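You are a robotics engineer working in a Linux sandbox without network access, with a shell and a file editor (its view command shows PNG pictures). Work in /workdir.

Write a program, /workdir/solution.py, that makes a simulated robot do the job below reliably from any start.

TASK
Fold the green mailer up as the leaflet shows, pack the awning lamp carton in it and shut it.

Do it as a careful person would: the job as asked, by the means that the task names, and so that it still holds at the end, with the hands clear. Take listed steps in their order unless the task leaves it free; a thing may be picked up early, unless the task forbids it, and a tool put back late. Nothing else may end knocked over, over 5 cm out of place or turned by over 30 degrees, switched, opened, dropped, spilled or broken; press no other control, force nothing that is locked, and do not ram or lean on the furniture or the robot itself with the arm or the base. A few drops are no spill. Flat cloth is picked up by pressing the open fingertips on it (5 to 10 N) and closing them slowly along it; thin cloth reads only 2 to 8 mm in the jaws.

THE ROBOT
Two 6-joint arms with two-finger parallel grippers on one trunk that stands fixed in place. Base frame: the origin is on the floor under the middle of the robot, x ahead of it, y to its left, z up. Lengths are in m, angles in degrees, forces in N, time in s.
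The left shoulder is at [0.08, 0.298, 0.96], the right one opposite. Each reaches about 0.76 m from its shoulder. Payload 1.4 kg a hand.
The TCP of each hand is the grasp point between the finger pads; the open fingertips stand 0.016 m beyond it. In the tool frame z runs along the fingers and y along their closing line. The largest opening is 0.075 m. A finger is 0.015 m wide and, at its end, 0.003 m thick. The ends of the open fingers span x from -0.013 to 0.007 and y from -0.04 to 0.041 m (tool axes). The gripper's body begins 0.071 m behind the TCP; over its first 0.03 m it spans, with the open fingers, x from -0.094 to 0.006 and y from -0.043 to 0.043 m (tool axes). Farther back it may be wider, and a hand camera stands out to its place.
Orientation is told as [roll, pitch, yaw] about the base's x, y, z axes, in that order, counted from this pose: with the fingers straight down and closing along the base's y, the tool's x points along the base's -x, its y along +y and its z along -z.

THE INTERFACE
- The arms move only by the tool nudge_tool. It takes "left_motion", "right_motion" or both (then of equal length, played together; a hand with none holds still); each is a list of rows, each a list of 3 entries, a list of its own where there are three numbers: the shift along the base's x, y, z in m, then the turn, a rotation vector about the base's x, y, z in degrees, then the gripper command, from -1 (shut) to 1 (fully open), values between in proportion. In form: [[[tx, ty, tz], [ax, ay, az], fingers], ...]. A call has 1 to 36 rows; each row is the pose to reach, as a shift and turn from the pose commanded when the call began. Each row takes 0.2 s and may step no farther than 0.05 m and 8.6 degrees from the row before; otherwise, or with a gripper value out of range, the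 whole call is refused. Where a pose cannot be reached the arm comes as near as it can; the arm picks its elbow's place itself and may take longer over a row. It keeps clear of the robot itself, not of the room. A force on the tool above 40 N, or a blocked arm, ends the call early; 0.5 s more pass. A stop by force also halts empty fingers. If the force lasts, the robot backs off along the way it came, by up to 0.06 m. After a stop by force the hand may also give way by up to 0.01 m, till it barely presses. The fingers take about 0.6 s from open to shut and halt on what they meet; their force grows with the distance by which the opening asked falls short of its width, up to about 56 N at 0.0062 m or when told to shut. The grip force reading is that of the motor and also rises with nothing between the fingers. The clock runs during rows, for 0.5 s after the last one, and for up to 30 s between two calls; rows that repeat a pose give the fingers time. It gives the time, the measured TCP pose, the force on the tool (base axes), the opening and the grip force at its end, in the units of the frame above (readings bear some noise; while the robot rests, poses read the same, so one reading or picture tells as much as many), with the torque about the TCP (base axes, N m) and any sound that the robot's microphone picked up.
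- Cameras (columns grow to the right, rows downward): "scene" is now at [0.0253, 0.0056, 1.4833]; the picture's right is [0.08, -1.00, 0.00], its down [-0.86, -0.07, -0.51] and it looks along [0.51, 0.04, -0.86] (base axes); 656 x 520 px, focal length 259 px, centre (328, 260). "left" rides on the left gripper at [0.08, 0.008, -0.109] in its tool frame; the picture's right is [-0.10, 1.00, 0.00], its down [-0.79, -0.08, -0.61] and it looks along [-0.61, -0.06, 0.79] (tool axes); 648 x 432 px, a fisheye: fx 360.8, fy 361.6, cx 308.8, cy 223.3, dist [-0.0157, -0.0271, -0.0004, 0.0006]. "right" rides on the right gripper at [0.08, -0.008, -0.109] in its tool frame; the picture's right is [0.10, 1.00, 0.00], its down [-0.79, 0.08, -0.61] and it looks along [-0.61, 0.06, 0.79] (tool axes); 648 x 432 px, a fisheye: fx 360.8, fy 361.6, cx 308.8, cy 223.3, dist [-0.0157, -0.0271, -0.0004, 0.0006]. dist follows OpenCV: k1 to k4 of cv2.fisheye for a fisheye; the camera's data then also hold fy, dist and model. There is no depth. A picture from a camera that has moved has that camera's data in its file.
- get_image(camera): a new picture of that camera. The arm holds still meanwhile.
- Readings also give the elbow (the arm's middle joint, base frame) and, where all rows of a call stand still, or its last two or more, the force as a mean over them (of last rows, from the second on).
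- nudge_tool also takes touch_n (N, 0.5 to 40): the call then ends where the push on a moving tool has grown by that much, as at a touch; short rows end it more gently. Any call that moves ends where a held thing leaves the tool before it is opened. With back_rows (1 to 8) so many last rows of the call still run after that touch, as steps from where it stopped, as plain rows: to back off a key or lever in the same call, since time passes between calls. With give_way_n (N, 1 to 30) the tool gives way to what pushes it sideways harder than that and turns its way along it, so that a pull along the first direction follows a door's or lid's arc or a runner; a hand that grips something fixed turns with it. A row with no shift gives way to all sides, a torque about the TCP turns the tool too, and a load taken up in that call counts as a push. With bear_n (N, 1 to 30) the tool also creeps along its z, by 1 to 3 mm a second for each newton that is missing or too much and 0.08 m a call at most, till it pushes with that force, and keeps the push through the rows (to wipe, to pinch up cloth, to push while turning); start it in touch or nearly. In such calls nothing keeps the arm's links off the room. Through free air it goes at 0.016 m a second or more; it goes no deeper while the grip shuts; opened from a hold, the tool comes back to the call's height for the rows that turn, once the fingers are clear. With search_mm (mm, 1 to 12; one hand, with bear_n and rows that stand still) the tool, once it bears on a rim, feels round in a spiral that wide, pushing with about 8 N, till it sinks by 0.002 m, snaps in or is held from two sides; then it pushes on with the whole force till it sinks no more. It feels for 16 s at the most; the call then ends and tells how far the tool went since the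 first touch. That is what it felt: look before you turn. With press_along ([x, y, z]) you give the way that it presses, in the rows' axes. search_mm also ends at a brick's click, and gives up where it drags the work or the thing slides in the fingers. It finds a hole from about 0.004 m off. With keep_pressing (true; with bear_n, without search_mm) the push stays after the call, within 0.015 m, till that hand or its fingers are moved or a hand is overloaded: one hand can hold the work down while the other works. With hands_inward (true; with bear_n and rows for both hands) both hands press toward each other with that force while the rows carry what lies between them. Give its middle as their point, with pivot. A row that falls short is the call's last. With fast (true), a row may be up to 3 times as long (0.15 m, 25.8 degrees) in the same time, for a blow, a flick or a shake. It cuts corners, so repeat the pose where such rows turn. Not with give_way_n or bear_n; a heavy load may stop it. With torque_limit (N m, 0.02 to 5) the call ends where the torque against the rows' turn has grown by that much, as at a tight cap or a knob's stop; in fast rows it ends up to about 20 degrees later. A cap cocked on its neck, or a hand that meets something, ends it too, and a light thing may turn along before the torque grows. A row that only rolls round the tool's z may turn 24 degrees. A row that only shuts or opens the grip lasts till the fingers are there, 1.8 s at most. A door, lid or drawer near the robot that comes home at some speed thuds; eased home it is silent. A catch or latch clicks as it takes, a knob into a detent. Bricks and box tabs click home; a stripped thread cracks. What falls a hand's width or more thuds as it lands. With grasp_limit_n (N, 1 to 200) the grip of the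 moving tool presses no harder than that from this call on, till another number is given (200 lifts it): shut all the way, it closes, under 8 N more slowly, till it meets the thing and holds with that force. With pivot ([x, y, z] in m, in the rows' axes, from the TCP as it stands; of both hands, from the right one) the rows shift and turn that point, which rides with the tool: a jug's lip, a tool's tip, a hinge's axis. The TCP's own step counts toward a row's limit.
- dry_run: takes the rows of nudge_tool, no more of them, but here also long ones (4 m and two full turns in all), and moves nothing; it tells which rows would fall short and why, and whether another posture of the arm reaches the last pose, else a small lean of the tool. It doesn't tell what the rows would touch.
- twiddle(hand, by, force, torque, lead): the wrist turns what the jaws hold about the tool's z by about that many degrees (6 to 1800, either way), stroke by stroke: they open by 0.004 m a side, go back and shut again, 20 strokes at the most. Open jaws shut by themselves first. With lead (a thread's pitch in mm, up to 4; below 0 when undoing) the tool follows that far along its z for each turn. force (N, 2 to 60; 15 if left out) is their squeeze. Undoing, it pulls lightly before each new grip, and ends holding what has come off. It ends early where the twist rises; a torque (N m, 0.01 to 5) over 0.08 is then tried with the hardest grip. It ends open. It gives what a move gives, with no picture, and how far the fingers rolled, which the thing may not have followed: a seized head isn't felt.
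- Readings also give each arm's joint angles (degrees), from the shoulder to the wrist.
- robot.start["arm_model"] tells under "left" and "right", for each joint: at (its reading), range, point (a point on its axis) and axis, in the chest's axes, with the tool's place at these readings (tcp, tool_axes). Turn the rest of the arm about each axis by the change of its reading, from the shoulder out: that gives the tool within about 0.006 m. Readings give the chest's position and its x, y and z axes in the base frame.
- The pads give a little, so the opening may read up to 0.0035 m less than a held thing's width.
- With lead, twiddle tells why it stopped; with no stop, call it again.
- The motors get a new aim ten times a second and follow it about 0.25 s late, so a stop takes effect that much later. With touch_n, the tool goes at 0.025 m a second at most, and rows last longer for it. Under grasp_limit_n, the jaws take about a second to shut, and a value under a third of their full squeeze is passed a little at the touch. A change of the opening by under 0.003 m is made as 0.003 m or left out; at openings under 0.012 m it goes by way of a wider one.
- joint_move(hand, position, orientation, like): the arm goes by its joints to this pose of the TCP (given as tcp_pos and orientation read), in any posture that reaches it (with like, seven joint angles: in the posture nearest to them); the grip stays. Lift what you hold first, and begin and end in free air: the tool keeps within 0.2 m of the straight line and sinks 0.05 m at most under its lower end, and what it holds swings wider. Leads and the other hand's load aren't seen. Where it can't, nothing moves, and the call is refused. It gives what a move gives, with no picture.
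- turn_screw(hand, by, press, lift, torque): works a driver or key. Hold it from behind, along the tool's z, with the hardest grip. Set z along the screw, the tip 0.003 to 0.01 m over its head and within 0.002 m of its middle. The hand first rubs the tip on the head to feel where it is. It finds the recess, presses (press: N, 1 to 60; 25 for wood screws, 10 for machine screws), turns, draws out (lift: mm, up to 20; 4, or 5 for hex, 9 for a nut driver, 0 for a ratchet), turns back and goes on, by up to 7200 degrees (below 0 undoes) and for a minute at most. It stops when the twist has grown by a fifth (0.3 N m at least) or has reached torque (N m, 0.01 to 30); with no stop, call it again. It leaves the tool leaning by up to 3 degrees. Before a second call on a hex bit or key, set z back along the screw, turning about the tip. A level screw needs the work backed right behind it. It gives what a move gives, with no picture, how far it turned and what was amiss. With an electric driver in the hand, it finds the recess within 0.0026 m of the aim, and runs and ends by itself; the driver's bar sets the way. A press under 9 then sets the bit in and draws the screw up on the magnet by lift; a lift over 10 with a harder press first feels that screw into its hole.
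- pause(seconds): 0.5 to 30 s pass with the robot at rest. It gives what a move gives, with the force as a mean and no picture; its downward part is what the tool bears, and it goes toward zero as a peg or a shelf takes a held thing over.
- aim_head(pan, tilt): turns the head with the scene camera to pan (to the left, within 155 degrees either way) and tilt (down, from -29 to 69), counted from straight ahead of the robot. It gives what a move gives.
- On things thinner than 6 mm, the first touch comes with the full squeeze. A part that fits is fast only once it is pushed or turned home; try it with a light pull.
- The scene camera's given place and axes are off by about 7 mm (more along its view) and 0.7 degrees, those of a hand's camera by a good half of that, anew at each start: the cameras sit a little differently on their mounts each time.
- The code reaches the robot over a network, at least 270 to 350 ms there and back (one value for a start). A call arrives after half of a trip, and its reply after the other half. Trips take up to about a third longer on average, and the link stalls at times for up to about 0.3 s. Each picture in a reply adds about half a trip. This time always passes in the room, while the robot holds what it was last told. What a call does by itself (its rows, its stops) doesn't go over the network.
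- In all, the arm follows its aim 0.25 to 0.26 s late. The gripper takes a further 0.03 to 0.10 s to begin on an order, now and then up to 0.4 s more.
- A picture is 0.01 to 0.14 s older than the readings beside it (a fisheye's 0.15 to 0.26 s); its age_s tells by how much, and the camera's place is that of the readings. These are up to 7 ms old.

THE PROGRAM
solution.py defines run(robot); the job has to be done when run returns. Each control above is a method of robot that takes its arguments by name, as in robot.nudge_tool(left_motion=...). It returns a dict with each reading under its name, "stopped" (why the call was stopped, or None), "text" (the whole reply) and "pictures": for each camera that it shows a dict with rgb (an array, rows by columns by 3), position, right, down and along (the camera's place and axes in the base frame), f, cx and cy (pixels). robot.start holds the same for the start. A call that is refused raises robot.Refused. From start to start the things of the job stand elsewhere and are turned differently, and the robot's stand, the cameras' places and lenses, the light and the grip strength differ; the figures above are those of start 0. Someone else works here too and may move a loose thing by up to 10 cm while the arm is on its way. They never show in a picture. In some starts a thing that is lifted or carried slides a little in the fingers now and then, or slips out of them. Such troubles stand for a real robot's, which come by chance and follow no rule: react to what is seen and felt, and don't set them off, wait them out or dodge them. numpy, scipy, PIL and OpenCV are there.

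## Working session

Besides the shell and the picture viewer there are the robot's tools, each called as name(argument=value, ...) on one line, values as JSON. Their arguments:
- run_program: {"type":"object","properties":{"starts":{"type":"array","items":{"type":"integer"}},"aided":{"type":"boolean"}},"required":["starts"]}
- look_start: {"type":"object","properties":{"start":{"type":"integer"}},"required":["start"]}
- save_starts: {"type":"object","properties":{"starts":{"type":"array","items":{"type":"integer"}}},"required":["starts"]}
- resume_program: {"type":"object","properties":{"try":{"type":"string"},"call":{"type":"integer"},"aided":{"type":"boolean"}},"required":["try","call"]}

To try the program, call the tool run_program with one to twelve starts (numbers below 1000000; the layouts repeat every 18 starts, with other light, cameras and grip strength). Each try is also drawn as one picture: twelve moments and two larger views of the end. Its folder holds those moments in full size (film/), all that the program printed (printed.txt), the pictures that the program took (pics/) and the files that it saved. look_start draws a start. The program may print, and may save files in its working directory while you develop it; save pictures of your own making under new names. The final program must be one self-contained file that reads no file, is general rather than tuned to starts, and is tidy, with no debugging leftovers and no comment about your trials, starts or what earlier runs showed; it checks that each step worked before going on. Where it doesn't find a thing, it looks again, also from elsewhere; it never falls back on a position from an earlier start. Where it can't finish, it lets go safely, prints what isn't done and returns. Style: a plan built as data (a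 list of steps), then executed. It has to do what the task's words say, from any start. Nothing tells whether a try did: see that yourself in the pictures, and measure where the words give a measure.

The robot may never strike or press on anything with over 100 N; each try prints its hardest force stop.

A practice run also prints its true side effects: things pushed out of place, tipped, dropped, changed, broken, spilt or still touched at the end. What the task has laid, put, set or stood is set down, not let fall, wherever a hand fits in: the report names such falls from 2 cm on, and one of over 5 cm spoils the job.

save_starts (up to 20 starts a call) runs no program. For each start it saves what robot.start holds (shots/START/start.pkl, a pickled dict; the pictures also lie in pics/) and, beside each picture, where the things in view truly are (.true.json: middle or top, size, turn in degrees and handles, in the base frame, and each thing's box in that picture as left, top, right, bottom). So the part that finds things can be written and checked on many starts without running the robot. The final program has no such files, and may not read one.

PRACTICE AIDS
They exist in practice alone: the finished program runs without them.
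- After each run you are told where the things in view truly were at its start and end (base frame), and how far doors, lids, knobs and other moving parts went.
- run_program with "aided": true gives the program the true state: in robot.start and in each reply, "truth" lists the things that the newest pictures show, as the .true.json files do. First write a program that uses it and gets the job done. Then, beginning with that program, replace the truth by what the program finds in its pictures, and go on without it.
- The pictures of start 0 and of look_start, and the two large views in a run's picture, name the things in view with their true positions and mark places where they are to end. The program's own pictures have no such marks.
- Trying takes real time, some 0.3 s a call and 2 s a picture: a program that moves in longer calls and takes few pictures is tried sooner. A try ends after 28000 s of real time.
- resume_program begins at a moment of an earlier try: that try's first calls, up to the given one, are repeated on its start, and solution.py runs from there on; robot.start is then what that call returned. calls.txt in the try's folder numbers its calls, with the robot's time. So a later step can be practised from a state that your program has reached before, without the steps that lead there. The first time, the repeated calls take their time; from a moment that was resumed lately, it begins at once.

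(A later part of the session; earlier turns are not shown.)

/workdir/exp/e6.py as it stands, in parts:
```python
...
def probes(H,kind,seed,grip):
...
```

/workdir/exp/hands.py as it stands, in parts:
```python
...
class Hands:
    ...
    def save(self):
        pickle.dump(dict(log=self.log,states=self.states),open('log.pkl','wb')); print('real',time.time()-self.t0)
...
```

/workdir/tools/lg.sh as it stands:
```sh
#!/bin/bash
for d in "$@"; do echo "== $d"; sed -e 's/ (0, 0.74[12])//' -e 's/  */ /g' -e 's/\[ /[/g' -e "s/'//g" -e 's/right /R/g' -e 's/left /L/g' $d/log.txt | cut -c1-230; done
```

run_program(starts=[4,22,40,58,7,25,43,61,79], aided=true)

```text
start 4: the program ran to its end; ended at 84 s after 187 calls; force stops 0; side effects: none; picture: runs/010_start4/film.png
truly, at the start (base frame, m): green mailer middle [0.422, 0.079, 0.741], turned -110.0 degrees; awning lamp carton middle [0.738, -0.245, 0.756], turned -81.0 degrees; green mailer inside top [0.426, 0.078, 0.743], turned -110.0 degrees; green mailer front wall middle [0.33, 0.112, 0.741], turned to 0.0 degrees (shut 90.0, open 0.0); green mailer left front ear middle [0.376, 0.239, 0.741], turned to -0.0 degrees (shut 90.0, open 0.0); green mailer right front ear middle [0.286, -0.016, 0.741], turned to -0.0 degrees (shut 90.0, open 0.0); green mailer left outer wall middle [0.469, 0.211, 0.741], turned to 0.0 degrees (shut 90.0, open 0.0); green mailer right outer wall middle [0.376, -0.053, 0.741], turned to 0.0 degrees (shut 90.0, open 0.0); green mailer left wall top middle [0.481, 0.244, 0.741], turned to 0.0 degrees (shut 90.0, open 0.0); green mailer back wall middle [0.515, 0.046, 0.741], turned to -0.0 degrees (shut 90.0, open 0.0); green mailer right wall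 top middle [0.364, -0.086, 0.741], turned to 0.0 degrees (shut 90.0, open 0.0); green mailer left inner wall middle [0.492, 0.276, 0.741], turned to 0.0 degrees (shut 90.0, open 0.0); green mailer left back ear middle [0.559, 0.174, 0.741], turned to 0.0 degrees (shut 90.0, open 0.0); green mailer right inner wall middle [0.352, -0.118, 0.741], turned to 0.0 degrees (shut 90.0, open 0.0); green mailer right back ear middle [0.468, -0.08, 0.741], turned to 0.0 degrees (shut 90.0, open 0.0); green mailer lid middle [0.606, 0.014, 0.741], turned to -0.0 degrees (shut 90.0, open 0.0)
truly, at the end (base frame, m): green mailer middle [0.422, 0.079, 0.741], turned -110.0 degrees; awning lamp carton middle [0.738, -0.245, 0.756], turned -81.0 degrees; green mailer inside top [0.426, 0.078, 0.743], turned -110.0 degrees; green mailer left front ear middle [0.376, 0.239, 0.741], turned to -0.0 degrees (shut 90.0, open 0.0); green mailer left wall top middle [0.481, 0.244, 0.741], turned to 0.0 degrees (shut 90.0, open 0.0); green mailer left inner wall middle [0.492, 0.276, 0.741], turned to 0.0 degrees (shut 90.0, open 0.0); green mailer left outer wall middle [0.469, 0.211, 0.741], turned to 0.0 degrees (shut 90.0, open 0.0); green mailer right inner wall middle [0.352, -0.118, 0.741], turned to 0.0 degrees (shut 90.0, open 0.0); green mailer front wall middle [0.33, 0.112, 0.741], turned to 0.0 degrees (shut 90.0, open 0.0); green mailer right wall top middle [0.364, -0.086, 0.741], turned to 0.0 degrees (shut 90.0, open 0.0); drill bit middle [0.565, -0.21, 0.743], turned -7.0 degrees; green mailer left back ear middle [0.559, 0.174, 0.741], turned to 0.0 degrees (shut 90.0, open 0.0); green mailer right back ear middle [0.468, -0.08, 0.741], turned to 0.0 degrees (shut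 90.0, open 0.0); green mailer right outer wall middle [0.376, -0.053, 0.741], turned to 0.0 degrees (shut 90.0, open 0.0); green mailer right lid wing middle [0.567, -0.1, 0.741], turned to 0.0 degrees (shut 90.0, open 0.0); green mailer right front ear middle [0.286, -0.016, 0.741], turned to -0.0 degrees (shut 90.0, open 0.0)
truly, parts that move: green mailer front wall turns from 90 (shut) to 0 (open) degrees: 0 at the start, 0 to 0 on the way, 0 at the end; green mailer left front ear turns from 90 (shut) to 0 (open) degrees: -0 at the start, -0 to -0 on the way, -0 at the end; green mailer right front ear turns from 90 (shut) to 0 (open) degrees: -0 at the start, -0 to -0 on the way, -0 at the end; green mailer left outer wall turns from 90 (shut) to 0 (open) degrees: 0 at the start, 0 to 0 on the way, 0 at the end; green mailer right outer wall turns from 90 (shut) to 0 (open) degrees: 0 at the start, 0 to 0 on the way, 0 at the end; green mailer left wall top turns from 90 (shut) to 0 (open) degrees: 0 at the start, 0 to 0 on the way, 0 at the end; green mailer back wall turns from 90 (shut) to 0 (open) degrees: -0 at the start, -0 to -0 on the way, -0 at the end; green mailer right wall top turns from 90 (shut) to 0 (open) degrees: 0 at the start, 0 to 0 on the way, 0 at the end

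start 22: the program ran to its end; ended at 72 s after 169 calls; force stops 0; side effects: none; picture: runs/010_start22/film.png
truly, at the start (base frame, m): green mailer middle [0.422, 0.079, 0.741], turned -110.0 degrees; awning lamp carton middle [0.738, -0.245, 0.756], turned -81.0 degrees; green mailer inside top [0.426, 0.078, 0.743], turned -110.0 degrees; green mailer front wall middle [0.33, 0.112, 0.741], turned to 0.0 degrees (shut 90.0, open 0.0); green mailer left front ear middle [0.376, 0.239, 0.741], turned to -0.0 degrees (shut 90.0, open 0.0); green mailer right front ear middle [0.286, -0.016, 0.741], turned to -0.0 degrees (shut 90.0, open 0.0); green mailer left outer wall middle [0.469, 0.211, 0.741], turned to 0.0 degrees (shut 90.0, open 0.0); green mailer left wall top middle [0.481, 0.244, 0.741], turned to 0.0 degrees (shut 90.0, open 0.0); green mailer right outer wall middle [0.376, -0.053, 0.741], turned to 0.0 degrees (shut 90.0, open 0.0); green mailer left inner wall middle [0.492, 0.276, 0.741], turned to 0.0 degrees (shut 90.0, open 0.0); green mailer back wall middle [0.515, 0.046, 0.741], turned to -0.0 degrees (shut 90.0, open 0.0); green mailer right wall top middle [0.364, -0.086, 0.741], turned to 0.0 degrees (shut 90.0, open 0.0); green mailer left back ear middle [0.559, 0.174, 0.741], turned to 0.0 degrees (shut 90.0, open 0.0); green mailer right inner wall middle [0.352, -0.118, 0.741], turned to 0.0 degrees (shut 90.0, open 0.0); green mailer right back ear middle [0.468, -0.08, 0.741], turned to 0.0 degrees (shut 90.0, open 0.0); green mailer lid middle [0.606, 0.014, 0.741], turned to -0.0 degrees (shut 90.0, open 0.0)
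truly, at the end (base frame, m): green mailer middle [0.422, 0.079, 0.741], turned -110.0 degrees; awning lamp carton middle [0.738, -0.245, 0.756], turned -81.0 degrees; green mailer inside top [0.426, 0.078, 0.743], turned -110.0 degrees; green mailer left front ear middle [0.376, 0.239, 0.741], turned to -0.0 degrees (shut 90.0, open 0.0); green mailer left wall top middle [0.481, 0.244, 0.741], turned to 0.0 degrees (shut 90.0, open 0.0); green mailer left inner wall middle [0.492, 0.276, 0.741], turned to 0.0 degrees (shut 90.0, open 0.0); green mailer left outer wall middle [0.469, 0.211, 0.741], turned to 0.0 degrees (shut 90.0, open 0.0); green mailer right inner wall middle [0.352, -0.118, 0.741], turned to 0.0 degrees (shut 90.0, open 0.0); green mailer front wall middle [0.33, 0.112, 0.741], turned to 0.0 degrees (shut 90.0, open 0.0); green mailer right wall top middle [0.364, -0.086, 0.741], turned to 0.0 degrees (shut 90.0, open 0.0); drill bit middle [0.565, -0.21, 0.743], turned -7.0 degrees; green mailer left back ear middle [0.559, 0.174, 0.741], turned to 0.0 degrees (shut 90.0, open 0.0); green mailer right back ear middle [0.468, -0.08, 0.741], turned to 0.0 degrees (shut 90.0, open 0.0); green mailer right outer wall middle [0.376, -0.053, 0.741], turned to 0.0 degrees (shut 90.0, open 0.0); green mailer right lid wing middle [0.567, -0.1, 0.741], turned to 0.0 degrees (shut 90.0, open 0.0); green mailer right front ear middle [0.286, -0.016, 0.741], turned to -0.0 degrees (shut 90.0, open 0.0)
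truly, parts that move: green mailer front wall turns from 90 (shut) to 0 (open) degrees: 0 at the start, 0 to 0 on the way, 0 at the end; green mailer left front ear turns from 90 (shut) to 0 (open) degrees: -0 at the start, -0 to -0 on the way, -0 at the end; green mailer right front ear turns from 90 (shut) to 0 (open) degrees: -0 at the start, -0 to -0 on the way, -0 at the end; green mailer left outer wall turns from 90 (shut) to 0 (open) degrees: 0 at the start, 0 to 0 on the way, 0 at the end; green mailer left wall top turns from 90 (shut) to 0 (open) degrees: 0 at the start, 0 to 0 on the way, 0 at the end; green mailer right outer wall turns from 90 (shut) to 0 (open) degrees: 0 at the start, 0 to 0 on the way, 0 at the end; green mailer left inner wall turns from 90 (shut) to 0 (open) degrees: 0 at the start, 0 to 0 on the way, 0 at the end; green mailer back wall turns from 90 (shut) to 0 (open) degrees: -0 at the start, -0 to -0 on the way, -0 at the end

start 40: the program ran to its end; ended at 53 s after 149 calls; force stops 0; side effects: none; picture: runs/010_start40/film.png
truly, at the start (base frame, m): green mailer middle [0.422, 0.079, 0.741], turned -110.0 degrees; awning lamp carton middle [0.738, -0.245, 0.756], turned -81.0 degrees; green mailer inside top [0.426, 0.078, 0.743], turned -110.0 degrees; green mailer front wall middle [0.33, 0.112, 0.741], turned to 0.0 degrees (shut 90.0, open 0.0); green mailer left front ear middle [0.376, 0.239, 0.741], turned to -0.0 degrees (shut 90.0, open 0.0); green mailer left outer wall middle [0.469, 0.211, 0.741], turned to 0.0 degrees (shut 90.0, open 0.0); green mailer left wall top middle [0.481, 0.244, 0.741], turned to 0.0 degrees (shut 90.0, open 0.0); green mailer left inner wall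 middle [0.492, 0.276, 0.741], turned to 0.0 degrees (shut 90.0, open 0.0); green mailer back wall middle [0.515, 0.046, 0.741], turned to -0.0 degrees (shut 90.0, open 0.0); green mailer left back ear middle [0.559, 0.174, 0.741], turned to 0.0 degrees (shut 90.0, open 0.0); green mailer right front ear middle [0.286, -0.016, 0.741], turned to -0.0 degrees (shut 90.0, open 0.0); green mailer right outer wall middle [0.376, -0.053, 0.741], turned to 0.0 degrees (shut 90.0, open 0.0); green mailer right wall top middle [0.364, -0.086, 0.741], turned to 0.0 degrees (shut 90.0, open 0.0); green mailer right back ear middle [0.468, -0.08, 0.741], turned to 0.0 degrees (shut 90.0, open 0.0); green mailer right inner wall middle [0.352, -0.118, 0.741], turned to 0.0 degrees (shut 90.0, open 0.0); green mailer left lid wing middle [0.647, 0.127, 0.741], turned to 0.0 degrees (shut 90.0, open 0.0)
truly, at the end (base frame, m): green mailer middle [0.422, 0.079, 0.741], turned -110.0 degrees; awning lamp carton middle [0.738, -0.245, 0.756], turned -81.0 degrees; green mailer inside top [0.426, 0.078, 0.743], turned -110.0 degrees; green mailer left front ear middle [0.376, 0.239, 0.741], turned to -0.0 degrees (shut 90.0, open 0.0); green mailer left wall top middle [0.481, 0.244, 0.741], turned to 0.0 degrees (shut 90.0, open 0.0); green mailer left inner wall middle [0.492, 0.276, 0.741], turned to 0.0 degrees (shut 90.0, open 0.0); green mailer left outer wall middle [0.469, 0.211, 0.741], turned to 0.0 degrees (shut 90.0, open 0.0); green mailer right inner wall middle [0.352, -0.118, 0.741], turned to 0.0 degrees (shut 90.0, open 0.0); green mailer front wall middle [0.33, 0.112, 0.741], turned to 0.0 degrees (shut 90.0, open 0.0); green mailer right wall top middle [0.364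, -0.086, 0.741], turned to 0.0 degrees (shut 90.0, open 0.0); drill bit middle [0.565, -0.21, 0.743], turned -7.0 degrees; green mailer right back ear middle [0.468, -0.08, 0.741], turned to 0.0 degrees (shut 90.0, open 0.0); green mailer left back ear middle [0.559, 0.174, 0.741], turned to 0.0 degrees (shut 90.0, open 0.0); green mailer right outer wall middle [0.376, -0.053, 0.741], turned to 0.0 degrees (shut 90.0, open 0.0); green mailer right lid wing middle [0.567, -0.1, 0.741], turned to 0.0 degrees (shut 90.0, open 0.0); green mailer right front ear middle [0.286, -0.016, 0.741], turned to -0.0 degrees (shut 90.0, open 0.0)
truly, parts that move: green mailer front wall turns from 90 (shut) to 0 (open) degrees: 0 at the start, 0 to 0 on the way, 0 at the end; green mailer left front ear turns from 90 (shut) to 0 (open) degrees: -0 at the start, -0 to -0 on the way, -0 at the end; green mailer left outer wall turns from 90 (shut) to 0 (open) degrees: 0 at the start, 0 to 0 on the way, 0 at the end; green mailer left wall top turns from 90 (shut) to 0 (open) degrees: 0 at the start, 0 to 0 on the way, 0 at the end; green mailer left inner wall turns from 90 (shut) to 0 (open) degrees: 0 at the start, 0 to 0 on the way, 0 at the end; green mailer back wall turns from 90 (shut) to 0 (open) degrees: -0 at the start, -0 to -0 on the way, -0 at the end; green mailer left back ear turns from 90 (shut) to 0 (open) degrees: 0 at the start, 0 to 0 on the way, 0 at the end; green mailer right front ear turns from 90 (shut) to 0 (open) degrees: -0 at the start, -0 to -0 on the way, -0 at the end

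start 58: the program ran to its end; ended at 59 s after 167 calls; force stops 0; side effects: none; picture: runs/010_start58/film.png
truly, at the start (base frame, m): green mailer middle [0.422, 0.079, 0.741], turned -110.0 degrees; awning lamp carton middle [0.738, -0.245, 0.756], turned -81.0 degrees; green mailer inside top [0.426, 0.078, 0.743], turned -110.0 degrees; green mailer front wall middle [0.33, 0.112, 0.741], turned to 0.0 degrees (shut 90.0, open 0.0); green mailer right front ear middle [0.286, -0.016, 0.741], turned to -0.0 degrees (shut 90.0, open 0.0); green mailer left front ear middle [0.376, 0.239, 0.741], turned to -0.0 degrees (shut 90.0, open 0.0); green mailer right outer wall middle [0.376, -0.053, 0.741], turned to 0.0 degrees (shut 90.0, open 0.0); green mailer left outer wall middle [0.469, 0.211, 0.741], turned to 0.0 degrees (shut 90.0, open 0.0); green mailer right wall top middle [0.364, -0.086, 0.741], turned to 0.0 degrees (shut 90.0, open 0.0); green mailer back wall middle [0.515, 0.046, 0.741], turned to -0.0 degrees (shut 90.0, open 0.0); green mailer left wall top middle [0.481, 0.244, 0.741], turned to 0.0 degrees (shut 90.0, open 0.0); green mailer right inner wall middle [0.352, -0.118, 0.741], turned to 0.0 degrees (shut 90.0, open 0.0); green mailer left inner wall middle [0.492, 0.276, 0.741], turned to 0.0 degrees (shut 90.0, open 0.0); green mailer right back ear middle [0.468, -0.08, 0.741], turned to 0.0 degrees (shut 90.0, open 0.0); green mailer left back ear middle [0.559, 0.174, 0.741], turned to 0.0 degrees (shut 90.0, open 0.0); green mailer lid middle [0.606, 0.014, 0.741], turned to -0.0 degrees (shut 90.0, open 0.0)
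truly, at the end (base frame, m): green mailer middle [0.422, 0.079, 0.741], turned -110.0 degrees; awning lamp carton middle [0.738, -0.245, 0.756], turned -81.0 degrees; green mailer inside top [0.426, 0.078, 0.743], turned -110.0 degrees; green mailer left front ear middle [0.376, 0.239, 0.741], turned to -0.0 degrees (shut 90.0, open 0.0); green mailer left inner wall middle [0.492, 0.276, 0.741], turned to 0.0 degrees (shut 90.0, open 0.0); green mailer left wall top middle [0.481, 0.244, 0.741], turned to 0.0 degrees (shut 90.0, open 0.0); green mailer left outer wall middle [0.469, 0.211, 0.741], turned to 0.0 degrees (shut 90.0, open 0.0); green mailer right inner wall middle [0.352, -0.118, 0.741], turned to 0.0 degrees (shut 90.0, open 0.0); green mailer front wall middle [0.33, 0.112, 0.741], turned to 0.0 degrees (shut 90.0, open 0.0); green mailer right wall top middle [0.364, -0.086, 0.741], turned to 0.0 degrees (shut 90.0, open 0.0); drill bit middle [0.565, -0.21, 0.743], turned -7.0 degrees; green mailer left back ear middle [0.559, 0.174, 0.741], turned to 0.0 degrees (shut 90.0, open 0.0); green mailer right back ear middle [0.468, -0.08, 0.741], turned to 0.0 degrees (shut 90.0, open 0.0); green mailer right outer wall middle [0.376, -0.053, 0.741], turned to 0.0 degrees (shut 90.0, open 0.0); green mailer right lid wing middle [0.567, -0.1, 0.741], turned to 0.0 degrees (shut 90.0, open 0.0); green mailer right front ear middle [0.286, -0.016, 0.741], turned to -0.0 degrees (shut 90.0, open 0.0)
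truly, parts that move: green mailer front wall turns from 90 (shut) to 0 (open) degrees: 0 at the start, 0 to 0 on the way, 0 at the end; green mailer right front ear turns from 90 (shut) to 0 (open) degrees: -0 at the start, -0 to -0 on the way, -0 at the end; green mailer left front ear turns from 90 (shut) to 0 (open) degrees: -0 at the start, -0 to -0 on the way, -0 at the end; green mailer right outer wall turns from 90 (shut) to 0 (open) degrees: 0 at the start, 0 to 0 on the way, 0 at the end; green mailer left outer wall turns from 90 (shut) to 0 (open) degrees: 0 at the start, 0 to 0 on the way, 0 at the end; green mailer right wall top turns from 90 (shut) to 0 (open) degrees: 0 at the start, 0 to 0 on the way, 0 at the end; green mailer back wall turns from 90 (shut) to 0 (open) degrees: -0 at the start, -0 to -0 on the way, -0 at the end; green mailer left wall top turns from 90 (shut) to 0 (open) degrees: 0 at the start, 0 to 0 on the way, 0 at the end

start 7: the program ran to its end; ended at 46 s after 26 calls; force stops 0; side effects: spare mailer back is still touched; picture: runs/010_start7/film.png
truly, at the start (base frame, m): green mailer middle [0.347, 0.2, 0.741], turned -88.0 degrees; awning lamp carton middle [0.774, -0.127, 0.756], turned -43.0 degrees; green mailer inside top [0.351, 0.2, 0.743], turned -88.0 degrees; green mailer front wall middle [0.249, 0.196, 0.741], turned to 0.0 degrees (shut 90.0, open 0.0); green mailer right inner wall middle [0.356, -0.009, 0.741], turned to 0.0 degrees (shut 90.0, open 0.0); green mailer right front ear middle [0.256, 0.061, 0.741], turned to -0.0 degrees (shut 90.0, open 0.0); green mailer right wall top middle [0.355, 0.025, 0.741], turned to 0.0 degrees (shut 90.0, open 0.0); green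 mailer left outer wall middle [0.341, 0.34, 0.741], turned to 0.0 degrees (shut 90.0, open 0.0); green mailer left front ear middle [0.245, 0.33, 0.741], turned to -0.0 degrees (shut 90.0, open 0.0); green mailer back wall middle [0.445, 0.204, 0.741], turned to -0.0 degrees (shut 90.0, open 0.0); green mailer right outer wall middle [0.353, 0.06, 0.741], turned to 0.0 degrees (shut 90.0, open 0.0); green mailer left wall top middle [0.34, 0.375, 0.741], turned to 0.0 degrees (shut 90.0, open 0.0); green mailer left back ear middle [0.438, 0.339, 0.741], turned to 0.0 degrees (shut 90.0, open 0.0); green mailer left inner wall middle [0.338, 0.409, 0.741], turned to 0.0 degrees (shut 90.0, open 0.0); green mailer right back ear middle [0.449, 0.069, 0.741], turned to 0.0 degrees (shut 90.0, open 0.0); green mailer lid middle [0.541, 0.208, 0.741], turned to -0.0 degrees (shut 90.0, open 0.0)
truly, at the end (base frame, m): green mailer middle [0.347, 0.2, 0.742], turned -88.0 degrees; awning lamp carton middle [0.774, -0.127, 0.756], turned -43.0 degrees; green mailer inside top [0.351, 0.2, 0.743], turned -88.0 degrees; green mailer back wall middle [0.445, 0.204, 0.741], turned to -0.0 degrees (shut 90.0, open 0.0); green mailer left back ear middle [0.438, 0.339, 0.742], turned to 0.0 degrees (shut 90.0, open 0.0); green mailer right back ear middle [0.45, 0.069, 0.742], turned to 0.0 degrees (shut 90.0, open 0.0); green mailer lid middle [0.541, 0.208, 0.741], turned to 0.0 degrees (shut 90.0, open 0.0); green mailer left lid wing middle [0.538, 0.329, 0.742], turned to 0.0 degrees (shut 90.0, open 0.0); green mailer left outer wall middle [0.341, 0.34, 0.742], turned to 0.0 degrees (shut 90.0, open 0.0); green mailer right outer wall middle [0.353, 0.06, 0.742],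 turned to 0.0 degrees (shut 90.0, open 0.0); green mailer right lid wing middle [0.548, 0.088, 0.742], turned to 0.0 degrees (shut 90.0, open 0.0); green mailer left wall top middle [0.34, 0.374, 0.742], turned to -0.0 degrees (shut 90.0, open 0.0); green mailer right wall top middle [0.355, 0.025, 0.742], turned to -0.0 degrees (shut 90.0, open 0.0); green mailer left inner wall middle [0.338, 0.409, 0.742], turned to -0.0 degrees (shut 90.0, open 0.0); green mailer front wall middle [0.249, 0.196, 0.742], turned to -0.0 degrees (shut 90.0, open 0.0); green mailer right inner wall middle [0.356, -0.009, 0.742], turned to -0.0 degrees (shut 90.0, open 0.0)
truly, parts that move: green mailer front wall turns from 90 (shut) to 0 (open) degrees: 0 at the start, 0 to 0 on the way, -0 at the end; green mailer right inner wall turns from 90 (shut) to 0 (open) degrees: 0 at the start, 0 to 0 on the way, -0 at the end; green mailer right front ear turns from 90 (shut) to 0 (open) degrees: -0 at the start, -0 to -0 on the way, -0 at the end; green mailer right wall top turns from 90 (shut) to 0 (open) degrees: 0 at the start, 0 to 0 on the way, -0 at the end; green mailer left outer wall turns from 90 (shut) to 0 (open) degrees: 0 at the start, 0 to 0 on the way, 0 at the end; green mailer left front ear turns from 90 (shut) to 0 (open) degrees: -0 at the start, -0 to -0 on the way, 0 at the end; green mailer back wall turns from 90 (shut) to 0 (open) degrees: -0 at the start, -0 to -0 on the way, -0 at the end; green mailer right outer wall turns from 90 (shut) to 0 (open) degrees: 0 at the start, 0 to 0 on the way, 0 at the end

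start 25: the program ran to its end; ended at 49 s after 27 calls; force stops 0; side effects: spare mailer back is still touched; picture: runs/010_start25/film.png
truly, at the start (base frame, m): green mailer middle [0.347, 0.2, 0.741], turned -88.0 degrees; awning lamp carton middle [0.774, -0.127, 0.756], turned -43.0 degrees; green mailer inside top [0.351, 0.2, 0.743], turned -88.0 degrees; green mailer front wall middle [0.249, 0.196, 0.741], turned to 0.0 degrees (shut 90.0, open 0.0); green mailer left outer wall middle [0.341, 0.34, 0.741], turned to 0.0 degrees (shut 90.0, open 0.0); green mailer left front ear middle [0.245, 0.33, 0.741], turned to -0.0 degrees (shut 90.0, open 0.0); green mailer back wall middle [0.445, 0.204, 0.741], turned to -0.0 degrees (shut 90.0, open 0.0); green mailer left wall top middle [0.34, 0.375, 0.741], turned to 0.0 degrees (shut 90.0, open 0.0); green mailer left back ear middle [0.438, 0.339, 0.741], turned to 0.0 degrees (shut 90.0, open 0.0); green mailer left inner wall middle [0.338, 0.409, 0.741], turned to 0.0 degrees (shut 90.0, open 0.0); green mailer right outer wall middle [0.353, 0.06, 0.741], turned to 0.0 degrees (shut 90.0, open 0.0); green mailer right front ear middle [0.256, 0.061, 0.741], turned to -0.0 degrees (shut 90.0, open 0.0); green mailer right back ear middle [0.449, 0.069, 0.741], turned to 0.0 degrees (shut 90.0, open 0.0); green mailer right wall top middle [0.355, 0.025, 0.741], turned to 0.0 degrees (shut 90.0, open 0.0); green mailer lid middle [0.541, 0.208, 0.741], turned to -0.0 degrees (shut 90.0, open 0.0); green mailer left lid wing middle [0.538, 0.329, 0.741], turned to 0.0 degrees (shut 90.0, open 0.0)
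truly, at the end (base frame, m): green mailer middle [0.347, 0.2, 0.742], turned -88.0 degrees; awning lamp carton middle [0.774, -0.127, 0.756], turned -43.0 degrees; green mailer inside top [0.351, 0.2, 0.743], turned -88.0 degrees; green mailer back wall middle [0.445, 0.204, 0.741], turned to -0.0 degrees (shut 90.0, open 0.0); green mailer left back ear middle [0.438, 0.339, 0.742], turned to 0.0 degrees (shut 90.0, open 0.0); green mailer right back ear middle [0.45, 0.069, 0.742], turned to 0.0 degrees (shut 90.0, open 0.0); green mailer lid middle [0.541, 0.208, 0.741], turned to 0.0 degrees (shut 90.0, open 0.0); green mailer left lid wing middle [0.538, 0.329, 0.742], turned to 0.0 degrees (shut 90.0, open 0.0); green mailer left outer wall middle [0.341, 0.34, 0.742], turned to 0.0 degrees (shut 90.0, open 0.0); green mailer right outer wall middle [0.353, 0.06, 0.742], turned to 0.0 degrees (shut 90.0, open 0.0); green mailer right lid wing middle [0.548, 0.088, 0.742], turned to 0.0 degrees (shut 90.0, open 0.0); green mailer left wall top middle [0.34, 0.374, 0.742], turned to -0.0 degrees (shut 90.0, open 0.0); green mailer right wall top middle [0.355, 0.025, 0.742], turned to -0.0 degrees (shut 90.0, open 0.0); green mailer left inner wall middle [0.338, 0.409, 0.742], turned to -0.0 degrees (shut 90.0, open 0.0); green mailer front wall middle [0.249, 0.196, 0.742], turned to -0.0 degrees (shut 90.0, open 0.0); green mailer right inner wall middle [0.356, -0.009, 0.742], turned to -0.0 degrees (shut 90.0, open 0.0)
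truly, parts that move: green mailer front wall turns from 90 (shut) to 0 (open) degrees: 0 at the start, 0 to 0 on the way, -0 at the end; green mailer left outer wall turns from 90 (shut) to 0 (open) degrees: 0 at the start, 0 to 0 on the way, 0 at the end; green mailer left front ear turns from 90 (shut) to 0 (open) degrees: -0 at the start, -0 to -0 on the way, -0 at the end; green mailer back wall turns from 90 (shut) to 0 (open) degrees: -0 at the start, -0 to -0 on the way, -0 at the end; green mailer left wall top turns from 90 (shut) to 0 (open) degrees: 0 at the start, 0 to 0 on the way, -0 at the end; green mailer left back ear turns from 90 (shut) to 0 (open) degrees: 0 at the start, 0 to 0 on the way, 0 at the end; green mailer left inner wall turns from 90 (shut) to 0 (open) degrees: 0 at the start, 0 to 0 on the way, -0 at the end; green mailer right outer wall turns from 90 (shut) to 0 (open) degrees: 0 at the start, 0 to 0 on the way, 0 at the end

start 43: the program ran to its end; ended at 46 s after 26 calls; force stops 0; side effects: spare mailer back is still touched; picture: runs/010_start43/film.png
truly, at the start (base frame, m): green mailer middle [0.347, 0.2, 0.741], turned -88.0 degrees; awning lamp carton middle [0.774, -0.127, 0.756], turned -43.0 degrees; green mailer inside top [0.351, 0.2, 0.743], turned -88.0 degrees; green mailer left front ear middle [0.245, 0.33, 0.741], turned to -0.0 degrees (shut 90.0, open 0.0); green mailer left outer wall middle [0.341, 0.34, 0.741], turned to 0.0 degrees (shut 90.0, open 0.0); green mailer front wall middle [0.249, 0.196, 0.741], turned to 0.0 degrees (shut 90.0, open 0.0); green mailer left wall top middle [0.34, 0.375, 0.741], turned to 0.0 degrees (shut 90.0, open 0.0); green mailer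 left inner wall middle [0.338, 0.409, 0.741], turned to 0.0 degrees (shut 90.0, open 0.0); green mailer left back ear middle [0.438, 0.339, 0.741], turned to 0.0 degrees (shut 90.0, open 0.0); green mailer back wall middle [0.445, 0.204, 0.741], turned to -0.0 degrees (shut 90.0, open 0.0); green mailer right front ear middle [0.256, 0.061, 0.741], turned to -0.0 degrees (shut 90.0, open 0.0); green mailer right outer wall middle [0.353, 0.06, 0.741], turned to 0.0 degrees (shut 90.0, open 0.0); green mailer left lid wing middle [0.538, 0.329, 0.741], turned to 0.0 degrees (shut 90.0, open 0.0); green mailer right wall top middle [0.355, 0.025, 0.741], turned to 0.0 degrees (shut 90.0, open 0.0); green mailer right back ear middle [0.449, 0.069, 0.741], turned to 0.0 degrees (shut 90.0, open 0.0); green mailer lid middle [0.541, 0.208, 0.741], turned to -0.0 degrees (shut 90.0, open 0.0)
truly, at the end (base frame, m): green mailer middle [0.347, 0.198, 0.742], turned -87.0 degrees; awning lamp carton middle [0.774, -0.127, 0.756], turned -43.0 degrees; green mailer inside top [0.351, 0.198, 0.743], turned -87.0 degrees; green mailer back wall middle [0.445, 0.203, 0.741], turned to -0.0 degrees (shut 90.0, open 0.0); green mailer left back ear middle [0.438, 0.337, 0.742], turned to 0.0 degrees (shut 90.0, open 0.0); green mailer lid middle [0.542, 0.207, 0.741], turned to 0.0 degrees (shut 90.0, open 0.0); green mailer right back ear middle [0.45, 0.068, 0.742], turned to 0.0 degrees (shut 90.0, open 0.0); green mailer left lid wing middle [0.537, 0.328, 0.742], turned to 0.0 degrees (shut 90.0, open 0.0); green mailer left outer wall middle [0.341, 0.338, 0.742], turned to 0.0 degrees (shut 90.0, open 0.0); green mailer right outer wall middle [0.354, 0.058, 0.742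], turned to 0.0 degrees (shut 90.0, open 0.0); green mailer right lid wing middle [0.549, 0.087, 0.742], turned to 0.0 degrees (shut 90.0, open 0.0); green mailer left wall top middle [0.339, 0.373, 0.742], turned to -0.0 degrees (shut 90.0, open 0.0); green mailer right wall top middle [0.356, 0.023, 0.742], turned to -0.0 degrees (shut 90.0, open 0.0); green mailer left inner wall middle [0.337, 0.407, 0.742], turned to -0.0 degrees (shut 90.0, open 0.0); green mailer front wall middle [0.25, 0.193, 0.742], turned to 0.0 degrees (shut 90.0, open 0.0); green mailer tuck flap middle [0.634, 0.212, 0.741], turned to -0.0 degrees (shut 90.0, open 0.0)
truly, parts that move: green mailer left front ear turns from 90 (shut) to 0 (open) degrees: -0 at the start, -0 to -0 on the way, 0 at the end; green mailer left outer wall turns from 90 (shut) to 0 (open) degrees: 0 at the start, 0 to 0 on the way, 0 at the end; green mailer front wall turns from 90 (shut) to 0 (open) degrees: 0 at the start, 0 to 0 on the way, 0 at the end; green mailer left wall top turns from 90 (shut) to 0 (open) degrees: 0 at the start, 0 to 0 on the way, -0 at the end; green mailer left inner wall turns from 90 (shut) to 0 (open) degrees: 0 at the start, 0 to 0 on the way, -0 at the end; green mailer left back ear turns from 90 (shut) to 0 (open) degrees: 0 at the start, 0 to 0 on the way, 0 at the end; green mailer back wall turns from 90 (shut) to 0 (open) degrees: -0 at the start, -0 to -0 on the way, -0 at the end; green mailer right front ear turns from 90 (shut) to 0 (open) degrees: -0 at the start, -0 to -0 on the way, -0 at the end

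start 61: the program ran to its end; ended at 50 s after 32 calls; force stops 0; side effects: spare mailer is still touched; picture: runs/010_start61/film.png
truly, at the start (base frame, m): green mailer middle [0.347, 0.2, 0.741], turned -88.0 degrees; green mailer inside top [0.351, 0.2, 0.743], turned -88.0 degrees; green mailer right front ear middle [0.256, 0.061, 0.741], turned to -0.0 degrees (shut 90.0, open 0.0); green mailer right inner wall middle [0.356, -0.009, 0.741], turned to 0.0 degrees (shut 90.0, open 0.0); green mailer front wall middle [0.249, 0.196, 0.741], turned to 0.0 degrees (shut 90.0, open 0.0); green mailer right wall top middle [0.355, 0.025, 0.741], turned to 0.0 degrees (shut 90.0, open 0.0); green mailer left outer wall middle [0.341, 0.34, 0.741], turned to 0.0 degrees (shut 90.0, open 0.0); green mailer right outer wall middle [0.353, 0.06, 0.741], turned to 0.0 degrees (shut 90.0, open 0.0); green mailer left front ear middle [0.245, 0.33, 0.741], turned to -0.0 degrees (shut 90.0, open 0.0); green mailer back wall middle [0.445, 0.204, 0.741], turned to -0.0 degrees (shut 90.0, open 0.0); green mailer left wall top middle [0.34, 0.375, 0.741], turned to 0.0 degrees (shut 90.0, open 0.0); green mailer left back ear middle [0.438, 0.339, 0.741], turned to 0.0 degrees (shut 90.0, open 0.0); green mailer left inner wall middle [0.338, 0.409, 0.741], turned to 0.0 degrees (shut 90.0, open 0.0); green mailer right back ear middle [0.449, 0.069, 0.741], turned to 0.0 degrees (shut 90.0, open 0.0); green mailer lid middle [0.541, 0.208, 0.741], turned to -0.0 degrees (shut 90.0, open 0.0); drill bit middle [0.465, -0.16, 0.743], turned -7.0 degrees
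truly, at the end (base frame, m): green mailer middle [0.348, 0.202, 0.741], turned -88.0 degrees; awning lamp carton middle [0.774, -0.127, 0.756], turned -43.0 degrees; green mailer inside top [0.352, 0.202, 0.743], turned -88.0 degrees; green mailer left inner wall middle [0.339, 0.411, 0.742], turned to -0.5 degrees (shut 90.0, open 0.0); green mailer left wall top middle [0.341, 0.376, 0.742], turned to -0.4 degrees (shut 90.0, open 0.0); green mailer left outer wall middle [0.342, 0.342, 0.742], turned to 0.5 degrees (shut 90.0, open 0.0); green mailer front wall middle [0.251, 0.198, 0.742], turned to 0.0 degrees (shut 90.0, open 0.0); green mailer back wall middle [0.446, 0.206, 0.741], turned to -0.0 degrees (shut 90.0, open 0.0); green mailer right outer wall middle [0.354, 0.062, 0.742], turned to 0.0 degrees (shut 90.0, open 0.0); green mailer left front ear middle [0.246, 0.332, 0.742], turned to 0.0 degrees (shut 90.0, open 0.0); green mailer left back ear middle [0.439, 0.341, 0.742], turned to 0.0 degrees (shut 90.0, open 0.0); green mailer right front ear middle [0.257, 0.063, 0.742], turned to 0.0 degrees (shut 90.0, open 0.0); green mailer right back ear middle [0.451, 0.071, 0.742], turned to 0.0 degrees (shut 90.0, open 0.0); green mailer right wall top middle [0.356, 0.027, 0.742], turned to -0.0 degrees (shut 90.0, open 0.0); green mailer right inner wall middle [0.357, -0.007, 0.742], turned to -0.0 degrees (shut 90.0, open 0.0); green mailer lid middle [0.543, 0.21, 0.741], turned to 0.0 degrees (shut 90.0, open 0.0)
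truly, parts that move: green mailer right front ear turns from 90 (shut) to 0 (open) degrees: -0 at the start, -0 to -0 on the way, 0 at the end; green mailer right inner wall turns from 90 (shut) to 0 (open) degrees: 0 at the start, 0 to 0 on the way, -0 at the end; green mailer front wall turns from 90 (shut) to 0 (open) degrees: 0 at the start, 0 to 0 on the way, 0 at the end; green mailer right wall top turns from 90 (shut) to 0 (open) degrees: 0 at the start, 0 to 0 on the way, -0 at the end; green mailer left outer wall turns from 90 (shut) to 0 (open) degrees: 0 at the start, 0 to 11.6 on the way, 0.5 at the end; green mailer right outer wall turns from 90 (shut) to 0 (open) degrees: 0 at the start, 0 to 0 on the way, 0 at the end; green mailer left front ear turns from 90 (shut) to 0 (open) degrees: -0 at the start, -0 to -0 on the way, 0 at the end; green mailer back wall turns from 90 (shut) to 0 (open) degrees: -0 at the start, -0 to -0 on the way, -0 at the end

start 79: the program ran to its end; ended at 52 s after 31 calls; force stops 0; side effects: spare mailer is still touched; picture: runs/010_start79/film.png
truly, at the start (base frame, m): green mailer middle [0.347, 0.2, 0.741], turned -88.0 degrees; awning lamp carton middle [0.774, -0.127, 0.756], turned -43.0 degrees; green mailer inside top [0.351, 0.2, 0.743], turned -88.0 degrees; green mailer right inner wall middle [0.356, -0.009, 0.741], turned to 0.0 degrees (shut 90.0, open 0.0); green mailer right front ear middle [0.256, 0.061, 0.741], turned to -0.0 degrees (shut 90.0, open 0.0); green mailer right wall top middle [0.355, 0.025, 0.741], turned to 0.0 degrees (shut 90.0, open 0.0); green mailer right outer wall middle [0.353, 0.06, 0.741], turned to 0.0 degrees (shut 90.0, open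 0.0); green mailer left outer wall middle [0.341, 0.34, 0.741], turned to 0.0 degrees (shut 90.0, open 0.0); green mailer left wall top middle [0.34, 0.375, 0.741], turned to 0.0 degrees (shut 90.0, open 0.0); green mailer left front ear middle [0.245, 0.33, 0.741], turned to -0.0 degrees (shut 90.0, open 0.0); green mailer left inner wall middle [0.338, 0.409, 0.741], turned to 0.0 degrees (shut 90.0, open 0.0); green mailer left back ear middle [0.438, 0.339, 0.741], turned to 0.0 degrees (shut 90.0, open 0.0); green mailer front wall middle [0.249, 0.196, 0.741], turned to 0.0 degrees (shut 90.0, open 0.0); green mailer back wall middle [0.445, 0.204, 0.741], turned to -0.0 degrees (shut 90.0, open 0.0); green mailer right back ear middle [0.449, 0.069, 0.741], turned to 0.0 degrees (shut 90.0, open 0.0); drill bit middle [0.465, -0.16, 0.743], turned -7.0 degrees
truly, at the end (base frame, m): green mailer middle [0.348, 0.196, 0.741], turned -87.0 degrees; awning lamp carton middle [0.774, -0.127, 0.756], turned -43.0 degrees; green mailer inside top [0.352, 0.196, 0.743], turned -87.0 degrees; green mailer left inner wall middle [0.336, 0.405, 0.742], turned to -0.0 degrees (shut 90.0, open 0.0); green mailer left wall top middle [0.338, 0.371, 0.742], turned to 0.3 degrees (shut 90.0, open 0.0); green mailer front wall middle [0.25, 0.191, 0.742], turned to 0.0 degrees (shut 90.0, open 0.0); green mailer left outer wall middle [0.34, 0.336, 0.741], turned to -0.0 degrees (shut 90.0, open 0.0); green mailer back wall middle [0.446, 0.201, 0.741], turned to -0.0 degrees (shut 90.0, open 0.0); green mailer left back ear middle [0.437, 0.336, 0.742], turned to 0.0 degrees (shut 90.0, open 0.0); green mailer right outer wall middle [0.355, 0.056, 0.741], turned to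 -0.0 degrees (shut 90.0, open 0.0); green mailer left front ear middle [0.244, 0.325, 0.742], turned to 0.0 degrees (shut 90.0, open 0.0); green mailer right front ear middle [0.258, 0.056, 0.742], turned to 0.0 degrees (shut 90.0, open 0.0); green mailer right back ear middle [0.452, 0.067, 0.742], turned to 0.0 degrees (shut 90.0, open 0.0); green mailer right wall top middle [0.357, 0.022, 0.741], turned to 0.0 degrees (shut 90.0, open 0.0); green mailer lid middle [0.542, 0.207, 0.741], turned to 0.0 degrees (shut 90.0, open 0.0); green mailer right inner wall middle [0.359, -0.013, 0.741], turned to -0.0 degrees (shut 90.0, open 0.0)
truly, parts that move: green mailer right inner wall turns from 90 (shut) to 0 (open) degrees: 0 at the start, 0 to 0 on the way, -0 at the end; green mailer right front ear turns from 90 (shut) to 0 (open) degrees: -0 at the start, -0 to -0 on the way, 0 at the end; green mailer right wall top turns from 90 (shut) to 0 (open) degrees: 0 at the start, 0 to 0 on the way, 0 at the end; green mailer right outer wall turns from 90 (shut) to 0 (open) degrees: 0 at the start, 0 to 0 on the way, -0 at the end; green mailer left outer wall turns from 90 (shut) to 0 (open) degrees: 0 at the start, 0 to 0 on the way, -0 at the end; green mailer left wall top turns from 90 (shut) to 0 (open) degrees: 0 at the start, 0 to 0.4 on the way, 0.3 at the end; green mailer left front ear turns from 90 (shut) to 0 (open) degrees: -0 at the start, -0 to -0 on the way, 0 at the end; green mailer left inner wall turns from 90 (shut) to 0 (open) degrees: 0 at the start, 0 to 0 on the way, -0 at the end
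```

```bash
cd /workdir
for i in 7 25 43 61 79; do tools/lg.sh runs/010_start$i | grep -v "release\|push 1\|push 9\|later" | sed 's/ box [^l]*l/ l/' | cut -c1-150; done
```

```text
== runs/010_start7
variant 7
locate L156 0.39 [-1.8 0.6 -1.1 1.4 -1.9 4.2] tip moved [3.1 2.9 0.8]
locate R203 0.32 [0.8 0.5 -0.5 0.2 3.6 -2.5] tip moved [2.4 3.9 -2.4]
STOPPED stopped in row 6 (Rhand): the arm was blocked (hand on something outside); the commanded pose is now the measured one
TEXT [stops so far: 1, stopped in row 6 (Rhand): the arm was blocked (hand on something outside); the commanded pose is now the measured one]
locate L126 0.61 [-1.9 0.8 -1.2 1.5 -2.1 3.8] tip moved [0.4 0. -0.3]
[6] low t=9.3 l[-175.6 92.9 19.6] F[0 0 0] r[17.7 87.2 8.4] F[4 -3 4] {}
TEXT [stops so far: 1]
TEXT [stops so far: 1]
TEXT [stops so far: 1]
[9] in t=10 F=6 D=0 t=13.6 l[-143.8 95.9 5.5] F[1 -1 2] {}
TEXT [stops so far: 1]
[10] phi 20 t=15.1 l[-133.7 89.1 25.7] F[0 0 -2] {}
TEXT [stops so far: 1]
[11] phi 40 t=16.6 l[-125.7 85.7 38.1] F[-1 -1 -3] {}
TEXT [stops so far: 1]
[12] off t=18.5 l[-188.5 94.4 19.2] F[4 -6 0] {}
TEXT [stops so far: 1]
TEXT [stops so far: 1]
[14] under t=21.6 l[-156.8 97.2 6. ] F[-2 5 -2] {}
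TEXT [stops so far: 1]
[16] push 60 t=24.1 l[-130.6 91.5 47. ] F[-2 4 -2] {}
TEXT [stops so far: 1]
TEXT [stops so far: 1]
TEXT [stops so far: 1]
TEXT [stops so far: 1]
TEXT [stops so far: 1]
TEXT [stops so far: 1]
TEXT [stops so far: 1]
TEXT [stops so far: 1]
real 211.74387502670288
== runs/010_start25
variant 25
locate L155 0.41 [-1.8 0.9 -1.7 1.7 -1.8 4.2] tip moved [3.3 4.8 1.8]
locate R193 0.33 [0.8 0.6 -0.6 0.7 3.8 -1.5] tip moved [4.4 2.5 -3.9]
STOPPED stopped in row 6 (Rhand): the arm was blocked (hand on something outside); the commanded pose is now the measured one
TEXT [stops so far: 1, stopped in row 6 (Rhand): the arm was blocked (hand on something outside); the commanded pose is now the measured one]
locate L127 0.6 [-1.8 0.8 -1.3 1.6 -1.9 4.1] tip moved [0.3 -2.1 -0.8]
[6] low t=10.7 l[-175.5 92.6 21.1] F[0 0 0] r[18.3 88.9 6.6] F[3 -3 4] {}
TEXT [stops so far: 1]
TEXT [stops so far: 1]
TEXT [stops so far: 1]
[9] in t=4 F=8 D=14 t=14.9 l[-138.7 97.8 6.6] F[-1 -1 2] {}
TEXT [stops so far: 1]
[10] press t=16.4 l[-136.3 92. 1.5] F[-1 0 12] {}
TEXT [stops so far: 1]
[11] phi 20 t=18.1 l[-131.8 90.7 23.9] F[-1 0 -2] {}
TEXT [stops so far: 1]
[12] phi 40 t=19.6 l[-122.8 88.5 34.5] F[0 -1 -3] {}
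TEXT [stops so far: 1]
[13] off t=21.6 l[-190.4 96.1 20.6] F[3 -6 1] {}
TEXT [stops so far: 1]
TEXT [stops so far: 1]
[15] under t=24.9 l[-158.2 96.8 6. ] F[-1 5 -1] {}
TEXT [stops so far: 1]
[17] push 60 t=27.3 l[-131.9 95.3 49.1] F[-3 6 -2] {}
TEXT [stops so far: 1]
TEXT [stops so far: 1]
TEXT [stops so far: 1]
TEXT [stops so far: 1]
TEXT [stops so far: 1]
TEXT [stops so far: 1]
TEXT [stops so far: 1]
TEXT [stops so far: 1]
real 225.81546545028687
== runs/010_start43
variant 43
locate L150 0.41 [-1.8 0.9 -1.3 1.6 -2. 4. ] tip moved [2.9 2.9 0.3]
locate R189 0.32 [0.8 0.4 -0.1 1. 3.6 -1.8] tip moved [6.4 0.2 -5.6]
STOPPED stopped in row 6 (Rhand): the arm was blocked (hand on something outside); the commanded pose is now the measured one
TEXT [stops so far: 1, stopped in row 6 (Rhand): the arm was blocked (hand on something outside); the commanded pose is now the measured one]
locate L123 0.62 [-1.9 0.9 -1.4 1.6 -2. 3.8] tip moved [0.7 -0.1 -0.2]
[6] low t=10.4 l[-174.5 93.3 20.7] F[0 0 0] r[18.6 89.8 5.6] F[3 -4 4] {}
TEXT [stops so far: 1]
TEXT [stops so far: 1]
TEXT [stops so far: 1]
[9] in t=-8 F=8 D=0 t=14.9 l[-165.1 102.3 13.7] F[-6 0 8] {}
TEXT [stops so far: 1]
[10] phi 20 t=16.3 l[-133.3 91.4 18.8] F[-1 0 -3] {}
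TEXT [stops so far: 1]
[11] phi 40 t=17.7 l[-123.4 90.9 31. ] F[0 0 -3] {}
TEXT [stops so far: 1]
[12] off t=19.7 l[-188.9 94.5 19.9] F[2 -6 0] {}
TEXT [stops so far: 1]
TEXT [stops so far: 1]
[14] under t=22.6 l[-157. 97.5 6.8] F[-2 5 -1] {}
TEXT [stops so far: 1]
[16] push 60 t=24.9 l[-131.3 92.5 47.6] F[-2 4 0] {}
TEXT [stops so far: 1]
TEXT [stops so far: 1]
TEXT [stops so far: 1]
TEXT [stops so far: 1]
TEXT [stops so far: 1]
TEXT [stops so far: 1]
TEXT [stops so far: 1]
TEXT [stops so far: 1]
real 214.05281400680542
== runs/010_start61
variant 61
locate L209 0.58 [-2. 1. -1.2 1.6 -1.5 4.3] tip moved [3. 4.6 0.1]
locate R217 0.5 [0.8 0.7 -0.2 -1.3 4. -2.4] tip moved [-0.4 7.5 -2.7]
locate L153 0.65 [-2.3 0.8 -1. 1.5 -1.5 3.7] tip moved [1.7 0. 0.4]
[6] low t=8.2 l[-243.2 -1.3 20. ] F[-1 1 2] r[4.6 -5. 1.4] F[4 -3 24] {}
[9] in t=4 F=3 D=14 t=12.5 l[-241. -1.5 0.1] F[-4 0 3] {}
[10] press t=14.0 l[-240.4 -1.9 -1.4] F[-3 2 15] {}
[11] phi 12 t=16.0 l[-233.9 -3.7 24.3] F[-2 0 -3] {Louter: 7, Ltop: 4, Linner: 3}
[12] phi 22 t=17.4 l[-220.1 -8.2 46.1] F[0 0 -2] {}
[13] phi 32 t=18.9 l[-208.7 -8.9 65.6] F[-1 0 -4] {}
[14] phi 45 t=20.9 l[-190.7 -9.1 87.2] F[-1 0 -3] {}
[15] off t=22.8 l[-254.1 -5.7 20. ] F[-1 1 1] {}
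[18] in t=-10 F=3 D=0 t=26.9 l[-238. -5.9 14.2] F[-4 1 19] {}
[19] phi 12 t=29.1 l[-229.9 -3.5 25.1] F[-2 1 -3] {}
[20] phi 22 t=30.6 l[-222.2 -6.1 45.2] F[-1 -1 -2] {}
[21] phi 32 t=32.0 l[-211.5 -5.9 64.6] F[-1 0 -2] {}
[22] phi 45 t=34.0 l[-193. -6.3 86.8] F[-1 -1 -3] {}
[23] off t=36.2 l[-254.1 -5.9 19.5] F[1 0 2] {}
[26] in t=12 F=3 D=14 t=40.0 l[-242.5 -0.7 1. ] F[-6 3 6] {}
[27] press t=41.5 l[-243.3 -0.6 -0.4] F[-5 1 16] {}
[28] phi 12 t=43.5 l[-234.1 -1.6 24.4] F[-4 1 -2] {Louter: 6, Ltop: 4, Linner: 4}
[29] phi 22 t=44.9 l[-227.2 -1.2 46.3] F[-4 0 -3] {Louter: 12, Ltop: 9, Linner: 8}
[30] phi 32 t=46.4 l[-202.9 -8.3 65.3] F[-2 -1 -4] {}
[31] phi 45 t=48.4 l[-185.7 -9.3 87.3] F[-1 0 -2] {}
[32] off t=50.2 l[-254. -6.7 20.5] F[0 0 2] {}
real 246.46019220352173
== runs/010_start79
variant 79
locate L214 0.61 [-2. 0.8 -1.3 1.3 -1.3 4.5] tip moved [2.3 6.8 0.9]
locate R220 0.5 [0.8 0.9 -0.5 -0.5 3.8 -2.6] tip moved [1.2 6.7 -3.6]
STOPPED stopped in row 6 (Rhand): the arm was blocked (hand on something outside); the commanded pose is now the measured one
TEXT [stops so far: 1, stopped in row 6 (Rhand): the arm was blocked (hand on something outside); the commanded pose is now the measured one]
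locate L150 0.65 [-2.2 1.1 -1.4 1.9 -1.4 4. ] tip moved [2.2 -1.9 -0.6]
[6] low t=9.1 l[-245.2 -2.4 19.9] F[1 0 0] r[-1.9 -1.1 7.9] F[2 0 4] {}
TEXT [stops so far: 1]
TEXT [stops so far: 1]
TEXT [stops so far: 1]
[9] in t=0 F=2 D=0 t=13.4 l[-239.6 1.5 4.9] F[-1 1 2] {}
TEXT [stops so far: 1]
[10] phi 12 t=15.5 l[-235.6 -1.7 33.4] F[-1 0 -2] {}
TEXT [stops so far: 1]
[11] phi 22 t=16.9 l[-227.7 -0.7 54.1] F[0 0 -3] {}
TEXT [stops so far: 1]
[12] phi 32 t=18.4 l[-216.9 -1.9 74.7] F[0 -1 -2] {}
TEXT [stops so far: 1]
[13] phi 45 t=20.4 l[-198.5 -2.2 95.9] F[0 0 -3] {}
TEXT [stops so far: 1]
[14] off t=22.2 l[-258.2 -0.9 27.8] F[-1 0 1] {}
TEXT [stops so far: 1]
TEXT [stops so far: 1]
TEXT [stops so far: 1]
[17] in t=-20 F=3 D=0 t=26.7 l[-239.6 3.2 28.4] F[0 0 20] {}
TEXT [stops so far: 1]
[18] phi 12 t=28.8 l[-235.7 0.3 32.3] F[0 1 -2] {}
TEXT [stops so far: 1]
[19] phi 22 t=30.2 l[-226.5 2.1 53.6] F[-1 -1 -3] {}
TEXT [stops so far: 1]
[20] phi 32 t=31.6 l[-216.1 2.2 72. ] F[-2 -1 -2] {}
TEXT [stops so far: 1]
[21] phi 45 t=33.7 l[-198.1 1.6 94.9] F[-1 -1 -4] {}
TEXT [stops so far: 1]
[22] off t=36.2 l[-257.2 0. 28.1] F[0 0 1] {}
TEXT [stops so far: 1]
TEXT [stops so far: 1]
TEXT [stops so far: 1]
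[25] in t=30 F=3 D=14 t=40.3 l[-237.7 7. 3.6] F[-5 2 -1] {}
TEXT [stops so far: 1]
[26] press t=41.8 l[-241.7 4.9 1.6] F[-2 5 10] {}
TEXT [stops so far: 1]
[27] phi 12 t=43.9 l[-221.9 -10.4 34.5] F[0 0 -3] {}
TEXT [stops so far: 1]
[28] phi 22 t=45.3 l[-216.6 -5. 56. ] F[-1 -1 -3] {}
TEXT [stops so far: 1]
[29] phi 32 t=46.8 l[-207.8 -3.8 75.5] F[-2 2 -2] {}
TEXT [stops so far: 1]
[30] phi 45 t=48.9 l[-191.5 -4.6 98. ] F[-3 4 -2] {}
TEXT [stops so far: 1]
[31] off t=51.4 l[-256.1 -0.9 27.7] F[-1 1 1] {}
real 250.392991065979
```

```bash
cd /workdir; python3 - <<'E'
from PIL import Image
import glob
fs=sorted(glob.glob('runs/010_start4/pics/*_left.png'))[1:]
W=Image.new('RGB',(1600,1000))
for k,f in enumerate(fs[:4]): W.paste(Image.open(f).convert('RGB').point(lambda v:int(255*(v/255)**0.6)).crop((120,0,560,275)).resize((800,500),Image.LANCZOS),(k%2*800,k//2*500))
W.save('out/m1.png')
E
```

```text
(no output)
```

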